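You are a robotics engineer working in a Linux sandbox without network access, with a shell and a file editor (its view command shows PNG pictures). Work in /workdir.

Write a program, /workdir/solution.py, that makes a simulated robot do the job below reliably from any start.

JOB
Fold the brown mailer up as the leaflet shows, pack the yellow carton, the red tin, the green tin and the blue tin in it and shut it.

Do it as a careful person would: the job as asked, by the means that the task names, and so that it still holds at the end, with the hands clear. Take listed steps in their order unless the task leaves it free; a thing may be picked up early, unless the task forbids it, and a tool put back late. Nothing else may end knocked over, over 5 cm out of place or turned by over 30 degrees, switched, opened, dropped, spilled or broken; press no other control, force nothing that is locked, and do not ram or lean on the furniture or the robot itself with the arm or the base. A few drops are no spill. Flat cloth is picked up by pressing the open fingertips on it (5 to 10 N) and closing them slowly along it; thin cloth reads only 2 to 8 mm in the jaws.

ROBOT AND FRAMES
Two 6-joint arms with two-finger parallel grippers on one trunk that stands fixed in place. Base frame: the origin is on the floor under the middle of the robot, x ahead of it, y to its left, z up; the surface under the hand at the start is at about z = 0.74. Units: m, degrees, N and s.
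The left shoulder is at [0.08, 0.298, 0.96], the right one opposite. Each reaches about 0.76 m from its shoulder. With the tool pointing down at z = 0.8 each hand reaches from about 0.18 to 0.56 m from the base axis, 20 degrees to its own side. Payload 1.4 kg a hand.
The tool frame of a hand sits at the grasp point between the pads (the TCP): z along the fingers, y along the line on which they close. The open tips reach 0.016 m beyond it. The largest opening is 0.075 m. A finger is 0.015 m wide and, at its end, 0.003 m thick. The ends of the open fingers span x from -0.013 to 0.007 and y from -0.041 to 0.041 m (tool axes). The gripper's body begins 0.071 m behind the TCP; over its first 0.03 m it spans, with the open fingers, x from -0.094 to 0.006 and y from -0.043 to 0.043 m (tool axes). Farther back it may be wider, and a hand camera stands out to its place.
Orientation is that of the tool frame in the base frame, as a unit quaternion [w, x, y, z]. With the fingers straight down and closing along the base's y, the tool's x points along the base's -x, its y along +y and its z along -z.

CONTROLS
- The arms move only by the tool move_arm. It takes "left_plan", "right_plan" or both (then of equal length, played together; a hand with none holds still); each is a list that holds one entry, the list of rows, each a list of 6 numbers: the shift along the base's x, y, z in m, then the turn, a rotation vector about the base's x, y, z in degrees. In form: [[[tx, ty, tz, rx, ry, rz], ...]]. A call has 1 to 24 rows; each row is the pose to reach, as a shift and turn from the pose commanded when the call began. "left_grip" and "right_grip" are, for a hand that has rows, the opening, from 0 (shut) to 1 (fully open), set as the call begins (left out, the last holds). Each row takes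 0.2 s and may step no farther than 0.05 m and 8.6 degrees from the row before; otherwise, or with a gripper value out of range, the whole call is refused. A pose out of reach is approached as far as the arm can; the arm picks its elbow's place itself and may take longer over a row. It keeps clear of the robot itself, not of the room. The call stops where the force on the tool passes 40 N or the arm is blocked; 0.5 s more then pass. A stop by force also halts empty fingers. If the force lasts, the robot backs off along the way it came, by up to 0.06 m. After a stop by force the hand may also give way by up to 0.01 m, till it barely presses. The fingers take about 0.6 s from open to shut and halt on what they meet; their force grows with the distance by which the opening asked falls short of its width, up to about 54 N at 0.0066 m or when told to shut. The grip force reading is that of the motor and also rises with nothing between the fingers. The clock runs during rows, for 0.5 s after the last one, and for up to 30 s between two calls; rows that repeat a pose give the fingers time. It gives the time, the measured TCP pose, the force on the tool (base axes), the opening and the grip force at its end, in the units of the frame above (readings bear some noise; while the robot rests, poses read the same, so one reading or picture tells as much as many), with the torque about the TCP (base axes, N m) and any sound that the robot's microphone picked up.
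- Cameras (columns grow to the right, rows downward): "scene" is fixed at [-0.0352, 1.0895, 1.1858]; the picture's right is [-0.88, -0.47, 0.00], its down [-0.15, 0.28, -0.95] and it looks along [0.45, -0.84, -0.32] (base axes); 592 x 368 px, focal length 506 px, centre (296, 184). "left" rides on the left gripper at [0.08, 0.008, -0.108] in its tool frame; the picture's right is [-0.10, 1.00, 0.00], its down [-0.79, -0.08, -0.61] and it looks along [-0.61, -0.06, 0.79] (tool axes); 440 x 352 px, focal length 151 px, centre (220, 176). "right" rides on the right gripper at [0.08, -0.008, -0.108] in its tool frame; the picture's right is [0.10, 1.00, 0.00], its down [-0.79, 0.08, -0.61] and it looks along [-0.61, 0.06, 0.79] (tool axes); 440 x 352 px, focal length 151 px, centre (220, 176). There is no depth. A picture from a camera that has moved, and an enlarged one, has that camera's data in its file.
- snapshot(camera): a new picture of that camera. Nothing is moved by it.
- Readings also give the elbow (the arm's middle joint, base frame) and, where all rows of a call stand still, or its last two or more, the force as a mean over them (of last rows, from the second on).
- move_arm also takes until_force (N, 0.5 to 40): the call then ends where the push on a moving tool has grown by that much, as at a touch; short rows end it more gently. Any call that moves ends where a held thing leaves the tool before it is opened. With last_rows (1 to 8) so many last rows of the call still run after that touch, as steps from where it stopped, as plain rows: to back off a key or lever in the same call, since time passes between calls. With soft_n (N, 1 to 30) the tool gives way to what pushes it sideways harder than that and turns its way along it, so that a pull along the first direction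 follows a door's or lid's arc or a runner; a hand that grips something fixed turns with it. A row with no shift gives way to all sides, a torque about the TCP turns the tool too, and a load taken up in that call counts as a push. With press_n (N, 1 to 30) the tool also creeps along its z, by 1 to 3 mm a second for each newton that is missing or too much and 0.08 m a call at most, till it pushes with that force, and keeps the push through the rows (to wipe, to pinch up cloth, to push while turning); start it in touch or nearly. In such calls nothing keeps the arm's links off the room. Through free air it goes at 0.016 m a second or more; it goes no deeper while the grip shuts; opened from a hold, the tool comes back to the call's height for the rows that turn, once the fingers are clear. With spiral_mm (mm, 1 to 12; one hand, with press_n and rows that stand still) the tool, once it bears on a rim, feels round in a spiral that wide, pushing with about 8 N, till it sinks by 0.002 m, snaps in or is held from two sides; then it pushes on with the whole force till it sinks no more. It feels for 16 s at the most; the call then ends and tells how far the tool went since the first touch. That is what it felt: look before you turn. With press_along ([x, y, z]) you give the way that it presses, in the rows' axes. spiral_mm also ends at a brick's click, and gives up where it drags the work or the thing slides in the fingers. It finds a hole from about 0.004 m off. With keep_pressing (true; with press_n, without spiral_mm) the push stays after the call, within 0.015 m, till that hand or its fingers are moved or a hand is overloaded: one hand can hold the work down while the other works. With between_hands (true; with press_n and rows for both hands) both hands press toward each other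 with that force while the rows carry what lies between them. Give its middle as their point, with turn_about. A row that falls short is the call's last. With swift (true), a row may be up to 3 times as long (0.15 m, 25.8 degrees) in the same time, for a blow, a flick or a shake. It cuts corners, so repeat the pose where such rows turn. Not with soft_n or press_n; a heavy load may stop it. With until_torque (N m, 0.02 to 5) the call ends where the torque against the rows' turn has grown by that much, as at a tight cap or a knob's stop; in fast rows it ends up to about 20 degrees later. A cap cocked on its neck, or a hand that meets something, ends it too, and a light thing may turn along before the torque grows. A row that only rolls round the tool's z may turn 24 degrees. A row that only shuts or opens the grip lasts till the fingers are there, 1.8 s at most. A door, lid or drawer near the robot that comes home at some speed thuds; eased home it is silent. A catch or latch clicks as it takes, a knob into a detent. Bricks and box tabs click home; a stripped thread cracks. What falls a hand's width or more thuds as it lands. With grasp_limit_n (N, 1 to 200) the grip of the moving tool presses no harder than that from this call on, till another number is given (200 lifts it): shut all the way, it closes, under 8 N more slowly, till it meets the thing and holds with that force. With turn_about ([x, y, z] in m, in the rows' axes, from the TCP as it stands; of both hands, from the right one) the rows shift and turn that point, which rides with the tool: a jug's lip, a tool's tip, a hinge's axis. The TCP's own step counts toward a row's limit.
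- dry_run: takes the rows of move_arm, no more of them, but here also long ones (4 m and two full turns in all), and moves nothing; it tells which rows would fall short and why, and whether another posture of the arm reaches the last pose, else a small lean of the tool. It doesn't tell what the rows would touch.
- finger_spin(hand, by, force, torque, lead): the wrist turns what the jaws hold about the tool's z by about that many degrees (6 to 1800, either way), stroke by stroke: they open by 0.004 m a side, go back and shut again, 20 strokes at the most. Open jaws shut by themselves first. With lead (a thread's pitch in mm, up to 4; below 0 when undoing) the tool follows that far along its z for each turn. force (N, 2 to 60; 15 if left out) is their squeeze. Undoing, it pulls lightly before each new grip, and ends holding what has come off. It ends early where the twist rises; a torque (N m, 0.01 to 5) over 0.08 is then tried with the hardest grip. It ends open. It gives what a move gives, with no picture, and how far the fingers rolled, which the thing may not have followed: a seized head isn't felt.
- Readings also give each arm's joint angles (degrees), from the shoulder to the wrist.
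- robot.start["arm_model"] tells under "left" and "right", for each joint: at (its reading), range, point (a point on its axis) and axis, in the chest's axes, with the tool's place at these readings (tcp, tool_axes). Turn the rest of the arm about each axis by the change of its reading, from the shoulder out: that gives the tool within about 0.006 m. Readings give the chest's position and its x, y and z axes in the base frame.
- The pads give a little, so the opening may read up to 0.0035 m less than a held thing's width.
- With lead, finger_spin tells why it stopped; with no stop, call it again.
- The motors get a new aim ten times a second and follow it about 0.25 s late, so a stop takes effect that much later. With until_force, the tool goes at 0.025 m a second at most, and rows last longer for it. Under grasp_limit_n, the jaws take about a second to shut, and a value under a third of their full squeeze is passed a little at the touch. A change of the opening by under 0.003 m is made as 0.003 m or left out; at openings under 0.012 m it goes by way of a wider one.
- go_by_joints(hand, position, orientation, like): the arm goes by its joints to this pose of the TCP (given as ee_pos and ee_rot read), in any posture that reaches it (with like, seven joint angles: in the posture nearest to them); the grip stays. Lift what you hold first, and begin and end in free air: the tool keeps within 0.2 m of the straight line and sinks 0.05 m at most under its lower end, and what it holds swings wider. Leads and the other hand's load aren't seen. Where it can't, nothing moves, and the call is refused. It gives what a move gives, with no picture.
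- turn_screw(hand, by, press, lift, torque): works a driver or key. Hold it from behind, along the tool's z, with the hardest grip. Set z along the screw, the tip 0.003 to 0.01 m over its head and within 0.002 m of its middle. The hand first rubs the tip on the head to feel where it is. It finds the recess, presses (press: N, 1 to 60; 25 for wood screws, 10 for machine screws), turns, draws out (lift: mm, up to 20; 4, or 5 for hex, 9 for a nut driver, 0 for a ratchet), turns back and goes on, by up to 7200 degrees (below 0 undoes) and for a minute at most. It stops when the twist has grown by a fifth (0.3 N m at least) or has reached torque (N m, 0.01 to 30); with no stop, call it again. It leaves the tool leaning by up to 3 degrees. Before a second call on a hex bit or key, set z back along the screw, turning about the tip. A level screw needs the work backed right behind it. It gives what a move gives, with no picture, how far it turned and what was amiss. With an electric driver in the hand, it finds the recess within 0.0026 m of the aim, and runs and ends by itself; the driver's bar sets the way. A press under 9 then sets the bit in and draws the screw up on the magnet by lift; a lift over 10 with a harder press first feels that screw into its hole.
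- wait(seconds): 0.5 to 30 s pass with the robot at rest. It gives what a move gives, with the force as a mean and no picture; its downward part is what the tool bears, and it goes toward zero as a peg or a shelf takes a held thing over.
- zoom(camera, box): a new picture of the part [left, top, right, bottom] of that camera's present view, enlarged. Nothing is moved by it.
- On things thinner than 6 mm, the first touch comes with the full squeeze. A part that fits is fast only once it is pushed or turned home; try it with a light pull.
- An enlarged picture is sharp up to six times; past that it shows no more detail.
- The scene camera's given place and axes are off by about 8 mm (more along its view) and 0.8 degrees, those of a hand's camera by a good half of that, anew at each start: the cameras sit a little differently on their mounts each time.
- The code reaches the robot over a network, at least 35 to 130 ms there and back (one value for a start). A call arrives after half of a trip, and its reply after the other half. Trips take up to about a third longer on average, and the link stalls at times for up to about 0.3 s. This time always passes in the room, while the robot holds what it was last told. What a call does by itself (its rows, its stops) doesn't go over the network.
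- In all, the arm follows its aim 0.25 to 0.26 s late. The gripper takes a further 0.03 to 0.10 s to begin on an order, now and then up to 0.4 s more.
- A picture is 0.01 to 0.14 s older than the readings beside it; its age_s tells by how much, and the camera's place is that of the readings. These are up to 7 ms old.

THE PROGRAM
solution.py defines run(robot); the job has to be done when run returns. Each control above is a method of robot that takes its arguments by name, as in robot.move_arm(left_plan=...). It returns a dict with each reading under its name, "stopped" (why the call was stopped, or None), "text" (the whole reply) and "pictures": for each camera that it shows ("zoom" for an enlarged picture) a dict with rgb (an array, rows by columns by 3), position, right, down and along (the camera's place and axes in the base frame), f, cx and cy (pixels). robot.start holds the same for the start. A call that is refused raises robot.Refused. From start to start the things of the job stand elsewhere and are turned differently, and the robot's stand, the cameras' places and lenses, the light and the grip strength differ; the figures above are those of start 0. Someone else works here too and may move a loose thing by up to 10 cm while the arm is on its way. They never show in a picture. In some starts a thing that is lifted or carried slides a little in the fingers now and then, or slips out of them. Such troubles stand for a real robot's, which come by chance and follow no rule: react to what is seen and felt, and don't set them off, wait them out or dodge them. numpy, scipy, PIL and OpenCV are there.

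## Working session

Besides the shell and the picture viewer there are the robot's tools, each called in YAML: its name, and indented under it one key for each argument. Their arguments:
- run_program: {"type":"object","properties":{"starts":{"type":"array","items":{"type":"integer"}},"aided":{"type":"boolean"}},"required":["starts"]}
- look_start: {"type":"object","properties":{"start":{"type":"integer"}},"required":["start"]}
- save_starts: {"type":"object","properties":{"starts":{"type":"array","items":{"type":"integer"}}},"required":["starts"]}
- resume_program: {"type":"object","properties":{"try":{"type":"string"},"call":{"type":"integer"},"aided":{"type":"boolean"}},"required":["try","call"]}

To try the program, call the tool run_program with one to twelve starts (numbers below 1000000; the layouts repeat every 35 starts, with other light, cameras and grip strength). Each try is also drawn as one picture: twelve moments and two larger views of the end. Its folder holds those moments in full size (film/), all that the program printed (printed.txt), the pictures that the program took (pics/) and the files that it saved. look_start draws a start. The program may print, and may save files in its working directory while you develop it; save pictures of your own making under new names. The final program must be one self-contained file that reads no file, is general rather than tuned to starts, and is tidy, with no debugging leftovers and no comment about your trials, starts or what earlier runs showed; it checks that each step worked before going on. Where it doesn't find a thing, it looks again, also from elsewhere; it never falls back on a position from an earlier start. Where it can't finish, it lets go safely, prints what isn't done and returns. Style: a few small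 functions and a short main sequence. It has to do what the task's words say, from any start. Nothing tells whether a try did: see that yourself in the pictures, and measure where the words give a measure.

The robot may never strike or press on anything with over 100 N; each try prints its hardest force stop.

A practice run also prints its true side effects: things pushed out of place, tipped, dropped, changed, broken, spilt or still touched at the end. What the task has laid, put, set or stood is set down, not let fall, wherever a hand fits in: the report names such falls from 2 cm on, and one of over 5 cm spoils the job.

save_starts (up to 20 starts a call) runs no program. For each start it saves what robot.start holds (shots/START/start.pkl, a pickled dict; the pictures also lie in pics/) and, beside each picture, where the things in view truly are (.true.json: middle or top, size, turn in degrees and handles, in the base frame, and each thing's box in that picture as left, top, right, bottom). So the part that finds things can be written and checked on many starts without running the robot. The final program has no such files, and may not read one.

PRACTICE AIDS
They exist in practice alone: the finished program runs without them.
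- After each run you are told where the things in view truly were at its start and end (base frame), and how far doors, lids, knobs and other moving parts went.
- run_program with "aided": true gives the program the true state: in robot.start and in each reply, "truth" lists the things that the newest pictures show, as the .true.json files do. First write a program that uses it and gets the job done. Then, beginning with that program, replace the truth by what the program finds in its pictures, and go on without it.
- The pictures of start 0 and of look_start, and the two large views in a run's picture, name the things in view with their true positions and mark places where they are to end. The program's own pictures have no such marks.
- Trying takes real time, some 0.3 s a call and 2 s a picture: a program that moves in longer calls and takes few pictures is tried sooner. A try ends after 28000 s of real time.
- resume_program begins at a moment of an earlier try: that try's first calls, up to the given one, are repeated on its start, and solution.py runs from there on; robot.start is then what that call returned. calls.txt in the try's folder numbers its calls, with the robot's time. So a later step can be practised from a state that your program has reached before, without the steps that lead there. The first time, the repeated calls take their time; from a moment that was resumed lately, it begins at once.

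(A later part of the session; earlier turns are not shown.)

```bash
cd /workdir; cat src/30_vision.py
```

```text
# ---------------------------------------------------------------- seeing the mailer

def stated_pose(picture):
    R = Rotation.from_matrix(np.array([picture['right'], picture['down'], picture['along']]).T).as_matrix()
    return pose(picture['position'], R)


class View:
    """A picture, the best guess of its camera's pose, and the doubt of that guess (mm, degrees)."""

    def __init__(self, picture, camera=None, doubt=(15, 4)):
        self.guess = self.camera = stated_pose(picture) if camera is None else camera
        self.doubt = np.repeat(doubt, 3)
        self.f, self.centre = picture['f'], np.array([picture['cx'], picture['cy']]) - 0.5
        self.rgb = cv2.GaussianBlur(picture['rgb'].astype(np.float32), (0, 0), 0.7)
        red, _, blue = np.moveaxis(self.rgb, -1, 0)
        self.warmth = (red - blue) / (red + blue + 10)
        self.tone = red - 0.5 * blue
        self.card = (self.warmth > 0.14).astype(np.float32) - (self.warmth < -0.06)

    def project(self, points):
        local = apply(inv(self.camera), points)
        return self.f * local[..., :2] / np.maximum(local[..., 2:], 1e-3) + self.centre

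    def rays(self, pixels):
        flat = (np.asarray(pixels, float) - self.centre) / self.f
        return np.concatenate([flat, np.ones_like(flat[..., :1])], -1) @ self.camera[:3, :3].T

    def on_level(self, pixels, height):
        rays = self.rays(pixels)
        return self.camera[:3, 3] + rays * (height - self.camera[2, 3]) / np.minimum(rays[..., 2:], -1e-3)

    @staticmethod
    def sample(image, pixels, outside=np.nan):
        return map_coordinates(image, [pixels[..., 1], pixels[..., 0]], order=1, cval=outside)


def outline_in(view, mailer):
    """The mailer's edge points that stand against the background in this view, with their normals in the picture."""
    frames, eye, points = np.array(list(mailer.frames.values()))[EDGE_PANEL], view.camera[:3, 3], mailer.rim()
    out, face = (frames[:, :3, :3] @ EDGE_NORMAL[..., None])[..., 0], frames[:, :3, 2]
    across = unit(np.cross(np.cross(out, face), points - eye))
    across *= np.sign(dot(across, out))[:, None]
    points = points + CARD / 2 * np.where(EDGE_CREASE[:, None], across, face * np.sign(dot(face, eye - points))[:, None])
    pixels = view.project(points)
    good = (apply(inv(view.camera), points)[:, 2] > 0.03) & np.isfinite(view.sample(view.tone, pixels))
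    good[good] = np.isinf(mailer.hits(eye, (points + 0.002 * across)[good]).min(1))
    good[good] = np.isfinite(mailer.hits(eye, (points - 0.004 * across)[good]).min(1))
    along = unit(view.project(points + 0.001 * np.cross(out, face)) - pixels)
    normals = along[:, ::-1] * [1, -1]
    normals *= np.sign(dot(normals, view.project(points + 0.001 * across) - pixels))[:, None]
    return points[good], normals[good], EDGE_PANEL[good]


def edge_misses(view, points, normals, reach):
    """How far along its normal the edge of the card lies from each point (pixels; not a number where none shows)."""
    steps = np.linspace(-reach, reach, 61)
    line = view.project(points)[:, None] + steps[:, None] * normals[:, None]

    def read(image, shift):
        return view.sample(image, line + shift * normals[:, None])

    card_ends = (read(view.warmth, -3) > 0.1) & (read(view.warmth, 4) < -0.06)
    drop = np.nan_to_num(np.where(card_ends, read(view.tone, -1) - read(view.tone, 1), 0))
    best = (drop * (1 - 0.3 * (steps / reach) ** 2)).argmax(1)
    return np.where((drop.max(1) > 10) & (best > 0) & (best < 60), steps[best], np.nan)


def edge_rows(view, mailer, reach):
    """Misses of the outline, and how they change with the mailer's place, its creases and the camera's pose."""
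    points, normals, panels = outline_in(view, mailer)
    misses = edge_misses(view, points, normals, reach)
    points, normals, panels, misses = (a[np.isfinite(misses)] for a in (points, normals, panels, misses))
    local = apply(inv(view.camera), points)
    pull = np.c_[normals, -dot(normals, local[:, :2]) / local[:, 2]] * view.f / local[:, 2:] @ view.camera[:3, :3].T

    def turning(centre, axis):
        return np.radians(dot(pull, np.cross(axis, points - centre)))

    columns = [pull[:, 0] / 1000, pull[:, 1] / 1000, turning(mailer.place[:3, 3], Z)]
    columns += [turning(mailer.point(name, 0, 0), mailer.way(name, PANELS[name].axis)) * CARRIES[panels, i]
                for i, name in enumerate(HINGES)]
    camera = np.c_[-pull / 1000, np.array([-turning(view.camera[:3, 3], axis) for axis in (X, Y, Z)]).T]
    return misses, np.array(columns).T, camera


def fit_mailer(views, guess, loose=None, slide=(5, 2), reaches=(16, 16, 10, 10, 6, 4, 3, 3)):
    """Fit the mailer and the cameras to the edges in the views.

    loose gives the doubt of crease angles (degrees), slide that of the place (mm, degrees).
    Returns the mailer, with the doubt that is left and the number of edge points that agree.
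    """
    doubt = np.r_[slide[0], slide[0], slide[1], [(loose or {}).get(name, 0.01) for name in HINGES],
                  np.ravel([view.doubt for view in views])]
    own, x, mailer = 3 + len(HINGES), np.zeros(len(doubt)), guess
    for reach in reaches:
        firmness, push, agree = np.diag(doubt ** -2.0), -x / doubt ** 2, 0
        for i, view in enumerate(views):
            misses, shape, camera = edge_rows(view, mailer, reach)
            rows = np.zeros((len(misses), len(x)))
            rows[:, :own], rows[:, own + 6 * i:own + 6 * i + 6] = shape, camera
            scatter, step = max(reach / 4, 0.6), np.zeros(len(x))
            for _ in range(4):
                weights = 0.3 / (scatter ** 2 + (misses - rows @ step) ** 2)
                step = np.linalg.solve(np.diag(doubt ** -2.0) + rows.T * weights @ rows, rows.T @ (weights * misses))
            firmness, push = firmness + rows.T * weights @ rows, push + rows.T @ (weights * misses)
            agree += (np.abs(misses) < 1).sum()
        x += np.linalg.solve(firmness, push)
        mailer = Mailer(shifted(guess.place, np.r_[x[:2] / 1000, 0, 0, 0, x[2]]),
                        {name: guess.angles[name] + change for name, change in zip(HINGES, x[3:])})
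        for view, change in zip(views, x[own:].reshape(-1, 6)):
            view.camera = shifted(view.guess, np.r_[change[:3] / 1000, change[3:]])
    left = np.sqrt(np.diag(np.linalg.inv(firmness)))
    mailer.doubt, mailer.agree = dict(zip(['x', 'y', 'yaw'] + HINGES, left)), agree
    return mailer


def silhouette(view, mailer):
    mask, back = np.zeros(view.card.shape, np.uint8), inv(view.camera)
    for name, panel in PANELS.items():
        corners = apply(back @ mailer.frames[name], panel.outline)
        if corners[:, 2].min() < 0.02:
            corners = [p for a, b in zip(corners, np.roll(corners, -1, 0))
                       for p in [a] * int(a[2] > 0.02) + [a + (b - a) * (0.02 - a[2]) / (b[2] - a[2] + 1e-12)] * int((a[2] > 0.02) != (b[2] > 0.02))]
        if len(corners):
            corners = np.array(corners)
            cv2.fillConvexPoly(mask, np.int32(16 * (view.f * corners[:, :2] / corners[:, 2:] + view.centre)), 1, shift=4)
    return mask


def table_share(views, mailer):
    """How much of what the mailer should hide is seen to be table."""
    seen = np.concatenate([view.card[silhouette(view, mailer) > 0] for view in views])
    return ((seen < 0).sum() + 100) / (np.count_nonzero(seen) + 100)


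def match_silhouette(views, guess, spans):
    """Slide the mailer, and turn some creases within their spans, till its silhouettes best cover the card."""
    pixel_areas = [(1000 * np.linalg.norm(view.camera[:3, 3] - guess.place[:3, 3]) / view.f) ** 2 for view in views]

    def score(shape):
        masks = [silhouette(view, shape) for view in views]
        covered = [cv2.mean(view.card, mask)[0] * cv2.countNonZero(mask) for view, mask in zip(views, masks)]
        return np.dot(covered, pixel_areas) - 3 * sum(abs(shape.angles[name] - guess.angles[name]) for name in spans)

    mailer, ways = guess, np.array([sign * np.eye(6)[i] * size for i, size in ((0, 1), (1, 1), (5, 300)) for sign in (1, -1)])
    for steps in ((0.032, 0.016, 0.008, 0.004), (0.008, 0.004)):
        for step in steps:
            last = None
            while mailer is not last:
                last, mailer = mailer, max([mailer] + [mailer.at(shifted(mailer.place, way * step)) for way in ways], key=score)
        for name, (low, high) in spans.items():
            mailer = max([mailer] + [mailer.folded({name: a}) for a in np.arange(low, high, 4)], key=score)
    return mailer


CELL = 0.005
GRID = np.stack(np.meshgrid(np.arange(-0.3, 1.3, CELL), np.arange(-0.9, 1.0, CELL), TABLE, indexing='ij'), -1)[:, :, 0]


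def around(reach):
    span = np.arange(-reach, reach + 1) * CELL
    return np.stack(np.meshgrid(span, span, 0, indexing='ij'), -1)[:, :, 0]


def match_shape(evidence, shape, yaws):
    """The place on the table at which a shape best matches a map of it, and the share that matches."""
    half, found = len(shape) // 2, (-np.inf,)
    for yaw in yaws:
        turned = cv2.warpAffine(shape.astype(np.float32), cv2.getRotationMatrix2D((half, half), float(yaw), 1), shape.shape)
        _, score, _, (j, i) = cv2.minMaxLoc(cv2.matchTemplate(evidence.astype(np.float32), turned, cv2.TM_CCORR))
        found = max(found, (score, *GRID[i + half, j + half, :2], yaw))
    return on_table(*found[1:]), found[0] / np.abs(shape).sum()


def find_blank(views, yaws=np.arange(-180, 180, 4)):
    """Rough place of the flat blank: the best match of its shape with brown on blue in the views."""
    warmths = [view.sample(view.warmth, view.project(GRID), 0) for view in views]
    beyond = np.min([panel.beyond(around(68)) for panel in PANELS.values()], 0)
    place, share = match_shape(sum((warmth > 0.14) * 1.0 - (warmth < -0.1) for warmth in warmths),
                               np.where(beyond < 0.001, 1, np.where(beyond < 0.04, -1, 0)), yaws)
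    return Mailer(place), share


# ---------------------------------------------------------------- seeing the leaflet and the goods

LEAFLET_WIDTH, LEAFLET_HEIGHT, LEAFLET_LEAN = 0.425, 0.27, 0.13
GOODS = {'yellow carton': (0.075, 0.04, 0.022), 'red tin': (0.048, 0.048, 0.02),
         'green tin': (0.048, 0.048, 0.02), 'blue tin': (0.048, 0.048, 0.02)}
COMPASS = np.array([(cosd(a), sind(a)) for a in range(0, 360, 15)])


def find_table(view, inside):
    """How near to the robot and how far from it the blue table is seen to reach."""
    blue = (view.sample(view.warmth, view.project(GRID), 0) < -0.06).sum(1) > 12
    ends = GRID[~blue, 0, 0]
    return ends[ends < inside].max(initial=0), ends[ends > inside].min(initial=1)


def find_leaflet(view):
    """The pose of the leaflet's lower right corner, from where its white foot meets the blue table."""
    pixels = view.project(GRID)
    warmth, light = view.sample(view.warmth, pixels, np.nan), view.sample(view.rgb[..., 0], pixels, 0)
    table = (warmth < -0.07) & (light > 20)
    paper = (np.abs(warmth - 0.03) < 0.1) & (light > 1.5 * np.median(light[table]))
    x, y, _ = np.moveaxis(around(60), -1, 0)
    strip = (np.abs(x) < 0.018) & (np.abs(y) < LEAFLET_WIDTH / 2 + 0.05)
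    shape = strip * np.where((x > 0) & (np.abs(y) < LEAFLET_WIDTH / 2), 1.0, -1.0) * np.where(y < -0.16, 3, 1)
    place, _ = match_shape((paper * 1.0 - table) * (GRID[..., 0] < 0.8) * (GRID[..., 1] > 0), shape, np.arange(-50, 51, 2))
    return place @ pose(-LEAFLET_WIDTH / 2 * Y)


class Item:
    """One of the goods, with the pose of the middle of its foot."""

    def __init__(self, name, place):
        self.name, self.place, self.size, self.round = name, place, np.array(GOODS[name]), 'tin' in name

    def coloured(self):
        """Corners of the coloured part: all of the carton, or the lid of a tin."""
        rim = COMPASS if self.round else [(1, 1), (1, -1), (-1, -1), (-1, 1)]
        return np.array([(x / 2, y / 2, z) for x, y in rim for z in (0.6 * self.round, 0.97)]) * self.size

    def distance(self, points):
        local = apply(inv(self.place), points)
        beyond = np.abs(local - self.size * Z / 2) - self.size / 2
        if self.round:
            beyond[..., 0] = beyond[..., 1] = (np.hypot(local[..., 0], local[..., 1]) - self.size[0] / 2) / 2 ** 0.5
        return np.linalg.norm(np.maximum(beyond, 0), axis=-1)


def colour_mask(view, name):
    red, green, blue = np.moveaxis(np.log(view.rgb + 8), -1, 0)
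    red, blue = red - green, blue - green
    return {'yellow': (blue < -0.62) & (red < 0.35), 'red': (red > 0.48) & (blue > -0.35),
            'green': (red < -0.33) & (blue < -0.05), 'blue': (blue > 0.35) & (red < -0.1)}[name.split()[0]]


def find_item(view, name, height=TABLE):
    """The item that best fits a patch of its colour in the view, and how well (m); None where there is no such patch."""
    mask = colour_mask(view, name)
    count, labels = cv2.connectedComponents(cv2.dilate(mask.astype(np.uint8), np.ones((9, 9))))
    sizes = np.bincount(labels[mask], minlength=count)
    corners, fits = Item(name, np.eye(4)).coloured(), []
    for label in [label for label in np.argsort(-sizes)[:2] if sizes[label] >= 12]:
        pixels = np.argwhere(mask & (labels == label))[:, ::-1]
        extent, start = (pixels @ COMPASS.T).max(0) + 0.4, view.on_level(pixels.mean(0), height + 0.015)
        scale = apply(inv(view.camera), start)[2] / view.f

        def place(x):
            return pose([start[0] + x[0] / 1000, start[1] + x[1] / 1000, height], rot(Z, x[2]))

        def misses(x):
            return np.r_[((view.project(apply(place(x), corners)) @ COMPASS.T).max(0) - extent) * scale * 1000, x[2] * 1e-4]

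        for yaw in (0,) if 'tin' in name else (0, 45, 90, 135):
            fit = least_squares(misses, [0, 0, yaw], loss='soft_l1', f_scale=1.5, max_nfev=20)
            fits.append((np.abs(fit.fun).mean() / 1000 + scale / 2, Item(name, place(fit.x))))
    return min(fits, key=lambda fit: fit[0])[::-1] if fits else (None, np.inf)
```

```bash
cd /workdir; cat src/40_arm.py src/50_cell.py src/60_calibrate.py
```

```text
# ---------------------------------------------------------------- one arm: its true pose and the room it takes

TIP, TIP_HALF = np.array([-0.001, 0, 0.016]), np.array([0.008, 0.003, 0])
FULL_GAP = 0.075
SOFTNESS = np.array([0.12, 0.14, 0.22, 2.6, 2.8, 2.5])  # degrees that a joint gives way for each N m
MOST_LEAD = np.array([0.7, 0.8, 1.0, 4.5, 4.5, 3.0])


def finger_balls():
    """Balls (x, y, z, radius) that fill one finger, with its pad on y = 0."""
    balls = []
    for up, thick, wide in [(2, 4, 13), (6, 4, 17), (10, 4, 20), (15, 5, 25), (20, 5, 29), (26, 6, 34), (33, 8, 40),
                            (42, 12, 48), (53, 17, 60), (68, 22, 95)]:
        count = int(np.ceil((wide - thick) / max(thick, 5))) + 1
        balls += [(x, max(thick / 2 - 1, 0), 16 - up, thick / 2) for x in np.linspace(6 - thick / 2, 6 - wide + thick / 2, count)]
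    return np.array(balls) / 1000


FINGER = finger_balls()
HAND = np.array([(x, y, -76, 14) for x in (-8, -32, -56, -80) for y in (-26, 0, 26)]
                + [(-44, 0, z, 31) for z in (-105, -135, -165)] + [(-80, 0, -100, 16), (90, 0, -120, 22)]
                + [(x, 0, -120, 11) for x in (0, 20, 40, 60)]) / 1000


def hand_balls(gap):
    finger = FINGER + [0, gap / 2, 0, 0]
    return np.vstack([finger, finger * [1, -1, 1, 1], HAND])


class Arm:
    """The motors' readings of an arm, and the corrections that turn them into its true pose."""

    def __init__(self, name, start):
        self.name, self.side = name, SIDE[name]
        self.read(start)
        self.slacken()
        self.command = self.reading
        self.mount = inv(self.reading) @ stated_pose(start['pictures'][name])
        self.eye = self.mount
        self.errors = np.zeros(18)
        self.load = np.zeros((0, 4))

    def slacken(self):
        """Aim at where the arm is, with no push."""
        self.goal, self.lead, self.push, self.push_at = self.q, np.zeros(6), np.zeros(3), TIP

    def read(self, reply):
        w, x, y, z = reply[self.name + '_ee_rot']
        self.reading = pose(reply[self.name + '_ee_pos'], Rotation.from_quat([x, y, z, w]).as_matrix())
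        self.q = inverse(self.side, self.reading)
        self.gap = reply[self.name + '_finger_gap']
        self.force = np.array(reply[self.name + '_wrist_force'])

    def ends(self, errors):
        """Corrections at the shoulder and at the hand."""
        shoulder = pose([0.06, 0.3 * self.side, 0.96])
        return shoulder @ small(errors[6:12]) @ inv(shoulder), small(errors[12:]) @ self.mount @ inv(self.eye)

    def tool_at(self, q, errors=None):
        errors = self.errors if errors is None else errors
        base, hand = self.ends(errors)
        return base @ forward(self.side, q + errors[:6])[0] @ hand

    def joints_for(self, tools):
        base, hand = self.ends(self.errors)
        return inverse(self.side, inv(base) @ tools @ inv(hand)) - self.errors[:6]

    @property
    def tool(self):
        return self.tool_at(self.q)

    @property
    def aim(self):
        return self.tool_at(self.goal)

    @property
    def tip(self):
        return apply(self.tool, TIP)

    @property
    def camera(self):
        return self.tool @ self.eye

    def commands(self, q):
        """Poses to ask for, so that the soft joints stand at q while the hand exerts its push."""
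        points = forward(self.side, q[:, None] + np.eye(7, 6) * 0.01)[0] @ np.r_[self.push_at, 1]
        torques = (points[:, :6, :3] - points[:, 6:, :3]) @ self.push / np.radians(0.01)
        return forward(self.side, q + self.lead + SOFTNESS * torques)[0]

    def balls(self, q, gap=None):
        """Centres and radii of balls that fill the hand and the arm at joint angles q."""
        tools, joints = self.tool_at(q), forward(self.side, q + self.errors[:6])[1]
        hand = np.vstack([hand_balls(self.gap if gap is None else gap), self.load])
        centres = [hand[:, :3] @ np.swapaxes(tools[..., :3, :3], -1, -2) + tools[..., None, :3, 3]]
        radii = [hand[:, 3]]
        for i, (count, radius) in enumerate([(4, 0.042), (7, 0.037), (2, 0.035)]):
            share = np.linspace(0 if i else 0.3, 1, count, endpoint=False)[:, None]
            centres.append(joints[..., i, None, :] * (1 - share) + joints[..., i + 1, None, :] * share)
            radii.append([radius] * count)
        motor = unit(np.cross(joints[..., 3, :] - joints[..., 2, :], arm_plane(self.side, q[..., 0])[1]))
        centres.append((joints[..., 3, :] + 0.052 * motor)[..., None, :])
        return np.concatenate(centres, -2), np.concatenate(radii + [[0.038]])


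def box_distance(points, low, high):
    return np.linalg.norm(np.maximum(np.maximum(np.array(low) - points, points - np.array(high)), 0), axis=-1)


def ball_gaps(first, second):
    """Least gap between each posture's balls and a second, fixed set of balls."""
    (centres, radii), (others, sizes) = first, second
    square = dot(centres, centres)[..., None] + dot(others, others) - 2 * centres @ others.T
    return (np.sqrt(np.maximum(square, 0)) - sizes - radii[:, None]).min((-1, -2))


def coarse(balls):
    """The same balls without most of the small ones in the fingers."""
    centres, radii = balls
    keep = (radii > 0.005) | (np.arange(len(radii)) % 4 == 0)
    return centres[..., keep, :], np.maximum(radii[keep], 0.006)


# ---------------------------------------------------------------- both arms in the room

class Cell:
    """The robot and what it knows of the table."""

    def __init__(self, robot):
        self.robot = robot
        self.arms = {name: Arm(name, robot.start) for name in SIDE}
        self.scene = View(robot.start['pictures']['scene'], doubt=(8, 0.8))
        self.mailer, self.leaflet, self.table, self.items = None, None, (0, 1), {}
        self.loose, self.variety = set(), 0
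        self.random = np.random.default_rng(0)

    def other(self, arm):
        return self.arms[OTHER[arm.name]]

    def borne(self, points, margin=0.01):
        return (points[..., 0] > self.table[0] + margin) & (points[..., 0] < self.table[1] - margin)

    def room_at(self, points):
        """Distance from the points to the robot's plate and post, the wall and the leaflet."""
        x, y, z = np.moveaxis(apply(inv(self.leaflet), points), -1, 0)
        face = (z * LEAFLET_LEAN - x * LEAFLET_HEIGHT) / np.hypot(LEAFLET_LEAN, LEAFLET_HEIGHT)
        return np.min([box_distance(points, (-0.08, -0.44, 0.8), (0.16, 0.44, 0.86)) - 0.02,
                       box_distance(points, (-0.08, -0.03, 0.8), (-0.01, 0.03, 2)) - 0.02, self.table[1] - points[..., 0],
                       np.max([face, -y, y - LEAFLET_WIDTH, z - LEAFLET_HEIGHT], 0) - 0.005], 0)

    def fixed_gaps(self, balls):
        """Least gap of each posture to the room and the goods."""
        centres, radii = balls
        gaps = self.room_at(centres)
        for item in self.items.values():
            gaps = np.minimum(gaps, item.distance(centres))
        return (gaps - radii).min(-1)

    def gaps(self, arm, q, gap=None):
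        """Least gap of each posture to anything, the table, the mailer and the other arm included."""
        centres, radii = balls = arm.balls(q, gap)
        other = self.other(arm)
        gaps = np.minimum(centres[..., 2] - TABLE, self.mailer.clearance(centres)) - radii
        return np.min([gaps.min(-1), self.fixed_gaps(balls), ball_gaps(coarse(balls), coarse(other.balls(other.q))) - 0.01], 0)

    def play(self, postures, grip=None, **options):
        """Send each arm's postures as rows. Tells whether all of them ran."""
        arms = list(postures)
        rows = np.stack([arm.commands(postures[arm]) for arm in arms], 1)
        steps = in_steps([[arm.command for arm in arms], *rows], 0.048, 8.3)
        if grip is not None:
            options |= {arm.name + '_grip': min(grip / FULL_GAP, 1) for arm in arms}
        for part in np.split(steps, range(24, len(steps), 24)):
            plans = {arm.name + '_plan': [[offset(arm.command, row).tolist() for row in part[:, i]]] for i, arm in enumerate(arms)}
            reply = self.robot.move_arm(**plans, **options)
            for arm in self.arms.values():
                arm.read(reply)
            short = [arm for arm in self.arms.values() if reply['stopped'] or f'{arm.name} hand out of reach' in reply['text']]
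            for arm, last in zip(arms, part[-1]):
                arm.command, arm.goal = last, postures[arm][-1]
            for arm in short:
                arm.command = arm.reading
                if arm in arms or not arm.push.any():
                    arm.slacken()
            for arm in short:
                if arm.push.any():
                    self.play({arm: np.array([arm.goal] * 2)})
            if any(word in (reply['stopped'] or '') for word in ('limit', 'blocked')):
                raise Failed('a hand bumped into something')
            if short:
                return False
        return True

    def follow_both(self, ways, pace=0.008, rest=0, **options):
        """Move tools through true poses on straight lines, by pace a row."""
        rows = in_steps([[arm.aim for arm in ways], *zip(*ways.values())], pace, min(pace * 800, 7))
        rows = np.concatenate([rows] + [rows[-1:]] * rest)
        return self.play({arm: arm.joints_for(rows[:, i]) for i, arm in enumerate(ways)}, **options)

    def follow(self, arm, tools, **options):
        return self.follow_both({arm: tools}, **options)

    def make_up(self, arm, ways=1, most=1.0):
        """Lead the soft joints by what they stay behind their aim, in these ways. Returns how far that is (m)."""
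        miss = offset(arm.tool, arm.aim) * ways
        arm.lead = arm.lead + arm.joints_for(shifted(arm.tool, miss)) - arm.q
        arm.lead = arm.lead / max(np.abs(arm.lead / MOST_LEAD).max() / most, 1)
        return np.linalg.norm(miss[:3])

    def settle(self, arm, within=0.001):
        for _ in range(3):
            if distance(arm.aim, arm.tool)[0] < within:
                break
            self.make_up(arm, most=0.6)
            self.follow(arm, [arm.aim], rest=1)

    def shove(self, arm, tools, most=1.0, lag=0.03, **options):
        """Follow poses against a springy load, which may hold the tool back by the lag at most."""
        for tool in tools:
            if not self.follow(arm, [tool], **options):
                self.follow(arm, [tool], **options)
            if self.make_up(arm, most=most) > lag:
                raise Failed('the card does not give way')

    def route(self, arm, goal, gap=None, room=0.02):
        """Postures that lead to the goal posture clear of everything, or None."""
        start = arm.q
        near = np.minimum(self.gaps(arm, np.array([start, goal]), gap) - 0.002, room)

        def line(a, b):
            return np.linspace(a, b, int(np.abs(b - a).max() / 1.5) + 2)

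        def free(a, b):
            q = line(a, b)
            need = np.min([near[i] + 0.001 * np.abs(q - end).max(1) for i, end in enumerate((start, goal))], 0)
            return all((self.gaps(arm, q[i::3], gap) >= np.minimum(need[i::3], room)).all() for i in range(min(3, len(q))))

        corners = search_route(start, goal, free, self.random)
        return corners and np.vstack([line(a, b)[1:] for a, b in zip(corners, corners[1:])])

    def travel(self, arm, tool, grip=None):
        """Bring the tool to a true pose through free air."""
        goal = arm.joints_for(tool)
        for _ in range(3):
            joints = self.route(arm, goal, None if grip is None else max(grip, arm.gap))
            if joints is None:
                break
            arm.slacken()
            arrived = self.play({arm: np.vstack([joints[2::3], goal, goal])}, grip)
            if not within(arm.command, arm.reading, 0.008, 2.2):
                arm.command = arm.reading
            elif arrived:
                return
        raise Failed(f'the {arm.name} hand finds no free way')

    def park(self, arm):
        """Bring a hand out of the other one's way."""
        tool = pose([0.27, 0.35 * arm.side - 0.04, 0.98], rot(Z, -55 * arm.side) @ DOWN)
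        if not within(arm.tool, tool, 0.02, 5):
            self.travel(arm, tool)

    def look_at(self, arm, points, eye):
        """Bring a hand's camera about to this place, with as many of these points in view as may be."""
        turns = self.random.uniform([-130, -45, -45], [130, 30, 45], (8000, 3))
        R, eyes = Rotation.from_euler('zyx', turns, degrees=True).as_matrix() @ DOWN, self.random.normal(eye, 0.035, (8000, 3))
        tools = pose(eyes - R @ arm.eye[:3, 3], R)
        joints, (right, down, ahead, _) = arm.joints_for(tools), np.moveaxis(inv(tools @ arm.eye) @ np.insert(points, 3, 1, 1).T, 1, 0)
        seen = (np.abs(right) < 1.3 * ahead) & (down > -1.05 * ahead) & (down < -0.12 * ahead)
        cost = 30 * np.linalg.norm(eyes - eye, axis=1) + 0.01 * np.linalg.norm(joints - arm.q, axis=1) - 10 * seen.mean(1)
        best = np.array([i for i in np.argsort(cost) if joint_room(joints[i]) > 8][:400], int)
        best = best[self.gaps(arm, joints[best]) > 0.03][:40]
        if len(best):
            hidden = [(self.mailer.hits(eyes[i], points) < 0.95).any(1).mean() for i in best]
            self.travel(arm, tools[best[np.argmin(cost[best] + 10 * np.array(hidden))]])

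    def scene_view(self, width=0.7):
        """An enlarged picture of the mailer from the scene camera."""
        middle, size = self.mailer.point('back', 0, 0, 0) + 0.05 * Z, np.array(self.scene.card.shape[::-1])
        half = size / size[0] * self.scene.f * width / apply(inv(self.scene.camera), middle)[2] / 2
        centre = np.clip(self.scene.project(middle), half, size - half)
        picture = self.robot.zoom(camera='scene', box=[int(b) for b in (*centre - half, *centre + half)])['pictures']['zoom']
        return View(picture, self.scene.camera, (0.3, 0.03))

    def look(self, spans=()):
        """Learn the mailer's place and loose creases anew, some of them within these spans. Tells whether it is all as it seems."""
        views = [self.view(arm) for arm in self.arms.values()] + [self.scene_view()]
        seen = fit_mailer(views, match_silhouette(views, self.mailer, dict(spans)), {name: 5 if name in spans else 3 for name in self.loose})
        if table_share(views, seen) > 0.06:
            return False
        self.mailer = seen
        for name, view in itertools.product(self.items, views[:2]):
            item, miss = find_item(view, name)
            if miss < 0.0025 and distance(item.place, self.items[name].place)[0] > 0.025:
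                self.items[name] = item
        return True

    def inspect(self, spans=()):
        """Look the mailer over from both sides; where it is not as expected, from other places too."""
        self.loose |= set(spans)
        for height in (0.3, 0.36, 0.26):
            for arm in sorted(self.arms.values(), key=lambda arm: -arm.tip[2]):
                self.look_at(arm, self.mailer.rim()[::25], self.mailer.place[:3, 3] + [0.04 * arm.side - 0.05, 0.28 * arm.side, height])
            if self.look(spans):
                return
            spans = {name: (-30, 120) for name in HINGES if name in self.loose}
        raise Failed('the mailer is not as it should be')

    def view(self, arm, box=None, doubt=(2, 0.3)):
        if box is None:
            return View(self.robot.snapshot(camera=arm.name)['pictures'][arm.name], arm.camera, doubt)
        return View(self.robot.zoom(camera=arm.name, box=[int(b) for b in box])['pictures']['zoom'], arm.camera, doubt)


def search_route(start, goal, free, random):
    """Corners of a free way between two postures: two random trees grow till they meet."""
    if free(start, goal):
        return [start, goal]
    trees = [[[start]], [[goal]]]
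    for turn in range(600):
        grown, facing = trees[turn % 2], trees[1 - turn % 2]
        aim = start + random.random() * (goal - start) + random.normal(0, 1, 6) * [25, 25, 25, 25, 20, 30]
        aim = np.clip(aim - [0, 15, 0, 0, 0, 0], JOINT_RANGE[:, 0] + [5, 5, 8, 5, 20, 5], JOINT_RANGE[:, 1] - 5)
        branch = min(grown, key=lambda way: np.linalg.norm(way[-1] - aim))
        step = branch[-1] + (aim - branch[-1]) * min(1, random.choice([8, 25, 50]) / np.linalg.norm(aim - branch[-1]))
        if not free(branch[-1], step):
            continue
        grown.append(branch + [step])
        meeting = min(facing, key=lambda way: np.linalg.norm(way[-1] - step))
        if free(step, meeting[-1]):
            corners = (grown[-1] + meeting[::-1])[::1 - 2 * (turn % 2)]
            short = [0]
            while short[-1] < len(corners) - 1:
                short.append(next(j for j in range(len(corners) - 1, short[-1], -1)
                                  if j == short[-1] + 1 or free(corners[short[-1]], corners[j])))
            return [corners[i] for i in short]
    return None


# ---------------------------------------------------------------- learning where the hands truly are

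FINGERTIP = np.array([0.005, 0.0394, 0.0155])
ERROR_SIZES = np.array([2, 2, 2, 3, 3, 3, 8, 8, 8, 1, 1, 1, 8, 8, 8, 0.5, 0.5, 0.5])


def calibration_postures(cell, arm, count):
    """Postures, as unlike each other as may be, from which the hand's camera sees much of the flat blank."""
    draw = cell.random.uniform
    tools = np.array([cell.mailer.place @ pose([draw(-0.08, 0.15), draw(-0.08, 0.18) * arm.side, draw(0.1, 0.19)],
                                               rot(Y, draw(-30, 25)) @ rot(X, draw(-45, 15) * arm.side)
                                               @ rot(Z, draw(-100, 100)) @ DOWN) for _ in range(1500)])
    joints = arm.joints_for(tools)
    local = inv(tools @ arm.eye) @ cell.mailer.place @ np.c_[EDGE_POINT[~EDGE_CREASE], np.ones((~EDGE_CREASE).sum())].T
    seen = ((np.abs(local[:, 0]) < 1.3 * local[:, 2]) & (local[:, 1] > -local[:, 2]) & (local[:, 1] < 0)).mean(1)
    joints = joints[(joint_room(joints) > 8) & (joints[:, 2] > 40) & (seen > 0.4)][:200]
    joints = joints[cell.gaps(arm, joints) > 0.05]
    chosen = [joints[np.linalg.norm(joints - arm.q, axis=1).argmin()]]
    while len(chosen) < count:
        chosen.append(joints[np.linalg.norm((joints[:, None] - chosen) * [2, 1, 1, 1, 1.5, 0.6], axis=2).min(1).argmax()])
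    ordered = [chosen.pop(0)]
    while chosen:
        ordered.append(chosen.pop(int(np.abs(np.array(chosen) - ordered[-1]).max(1).argmin())))
    return ordered


def fit_arms(cell, sightings):
    """Fit both arms' errors and the blank's place to sightings (arm, joints, camera pose on the blank)."""
    arms, guess = list(cell.arms.values()), cell.mailer.place

    def place(x):
        return shifted(guess, np.r_[x[:2] / 1000, 0, 0, 0, x[2]])

    def misses(x):
        errors = dict(zip(arms, x[3:].reshape(2, -1)))
        rows = [offset(arm.tool_at(q, errors[arm]), place(x) @ camera @ inv(arm.eye)) * np.repeat([1000, 7], 3)
                for arm, q, camera in sightings]
        return np.r_[np.ravel(rows), x[:3] / 30, x[3:] / np.tile(ERROR_SIZES, 2)]

    fit = least_squares(misses, np.r_[0, 0, 0, arms[0].errors, arms[1].errors], loss='soft_l1', f_scale=2, max_nfev=12)
    for arm, errors in zip(arms, fit.x[3:].reshape(2, -1)):
        arm.errors = errors
    cell.mailer = Mailer(place(fit.x))


def fingertip_in(view, expected):
    """The pixel of the grey fingertip that points up against the brown card near the expected pixel."""
    brown = view.rgb[..., 0] - view.rgb[..., 2]
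    finger = (np.abs(view.warmth) < 0.1) & (view.rgb.mean(2) < 150)
    _, labels = cv2.connectedComponents(cv2.morphologyEx(finger.astype(np.uint8), cv2.MORPH_OPEN, np.ones((3, 3))))
    bottom = labels[-2][labels[-2] > 0]
    if not len(bottom):
        return None
    rows, columns = np.nonzero(labels == np.bincount(bottom).argmax())
    top, middle = rows.min(), int(columns[rows <= rows.min() + 4].mean())
    if np.hypot(middle - expected[0], top - expected[1]) > 100 or top < 12 or not 20 < middle < brown.shape[1] - 20:
        return None
    patch = brown[top - 10:top + 12, middle - 16:middle + 17]
    card, grey = np.median(patch[:5]), np.median(patch[-5:, 14:19])
    if card < grey + 35:
        return None
    cover = np.clip((card - patch) / (card - grey) * 1.6 - 0.3, 0, 1)
    depth = cover.sum(0).max()
    end = cover[len(cover) - int(depth):][:6].sum(0)
    return np.array([middle - 16 + end @ np.arange(len(end)) / end.sum(), top + 11.2 - depth])


def find_fingertips(cell, arm):
    """Correct the camera's place on the hand by where it sees the open fingertips against the card."""
    tips, found = FINGERTIP * [[1, 1, 1], [1, -1, 1]], []
    for tip in tips:
        local = apply(inv(arm.mount), tip)
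        u, v = 151 * local[:2] / local[2] + [220, 176]
        view = cell.view(arm, [u - 40, v - 32, u + 40, v + 32])
        view.camera = arm.mount
        pixel = fingertip_in(view, view.project(tip))
        if pixel is None:
            return False
        found.append(unit(view.rays(pixel)))
    aside = [np.eye(3) - np.outer(ray, ray) for ray in found]
    arm.eye = pose(np.linalg.solve(sum(aside), sum(a @ tip for a, tip in zip(aside, tips))), arm.mount[:3, :3])
    return True


def tips_over_card(cell, arm):
    for tip in FINGERTIP * [[1, 1, 1], [1, -1, 1]]:
        around = apply(arm.tool, tip + 0.012 * np.array([X, -X, Y, -Y]))
        if np.isinf(cell.mailer.hits(arm.camera[:3, 3], around).min(1)).any():
            return False
    return True


def learn_arms(cell):
    """Look at the flat blank from many postures, and so learn the errors of both arms."""
    sightings = []
    for arm in cell.arms.values():
        tips_found = False
        for count, q in enumerate(calibration_postures(cell, arm, 9) + calibration_postures(cell, arm, 9)):
            if count >= 9 and tips_found:
                break
            cell.travel(arm, arm.tool_at(q), FULL_GAP)
            view = cell.view(arm, doubt=(15, 4))
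            rough = find_blank([view], angle(*cell.mailer.place[[1, 0], 0]) + np.arange(-10, 11, 2))[0]
            if fit_mailer([view], rough, slide=(0.01, 0.01)).agree > 100:
                sightings.append((arm, arm.q, inv(rough.place) @ view.camera))
                fit_arms(cell, sightings)
            if not tips_found and tips_over_card(cell, arm):
                tips_found = find_fingertips(cell, arm)
        cell.park(arm)
        if not tips_found or sum(sighting[0] is arm for sighting in sightings) < 5:
            return False
    return True


def survey(cell, views):
    cell.mailer, share = find_blank(views)
    if share < 0.3:
        raise Failed('the flat mailer is nowhere to be seen')
    cell.leaflet, cell.table = find_leaflet(cell.scene), find_table(cell.scene, cell.mailer.place[0, 3])


def calibrate(cell):
    """Find the blank, and learn from it the errors of the arms and of the scene camera, provided it lay still."""
    survey(cell, [cell.scene] + [View(cell.robot.start['pictures'][name]) for name in SIDE])
    for arm in cell.arms.values():
        cell.park(arm)
    for _ in range(3):
        cell.scene = View(cell.robot.snapshot(camera='scene')['pictures']['scene'], doubt=(8, 0.8))
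        learnt = learn_arms(cell)
        fit_mailer([cell.scene], cell.mailer, slide=(0.01, 0.01), reaches=(25, 25, 16, 8, 8, 6, 4, 3, 3))
        views = [cell.scene_view()]
        if learnt and within(fit_mailer(views, match_silhouette(views, cell.mailer, {})).place, cell.mailer.place, 0.006, 2):
            cell.leaflet, cell.table = find_leaflet(cell.scene), find_table(cell.scene, cell.mailer.place[0, 3])
            return
        cell.mailer = find_blank([cell.view(arm) for arm in cell.arms.values()])[0]
    raise Failed('the hands could not be found in their own pictures')
```

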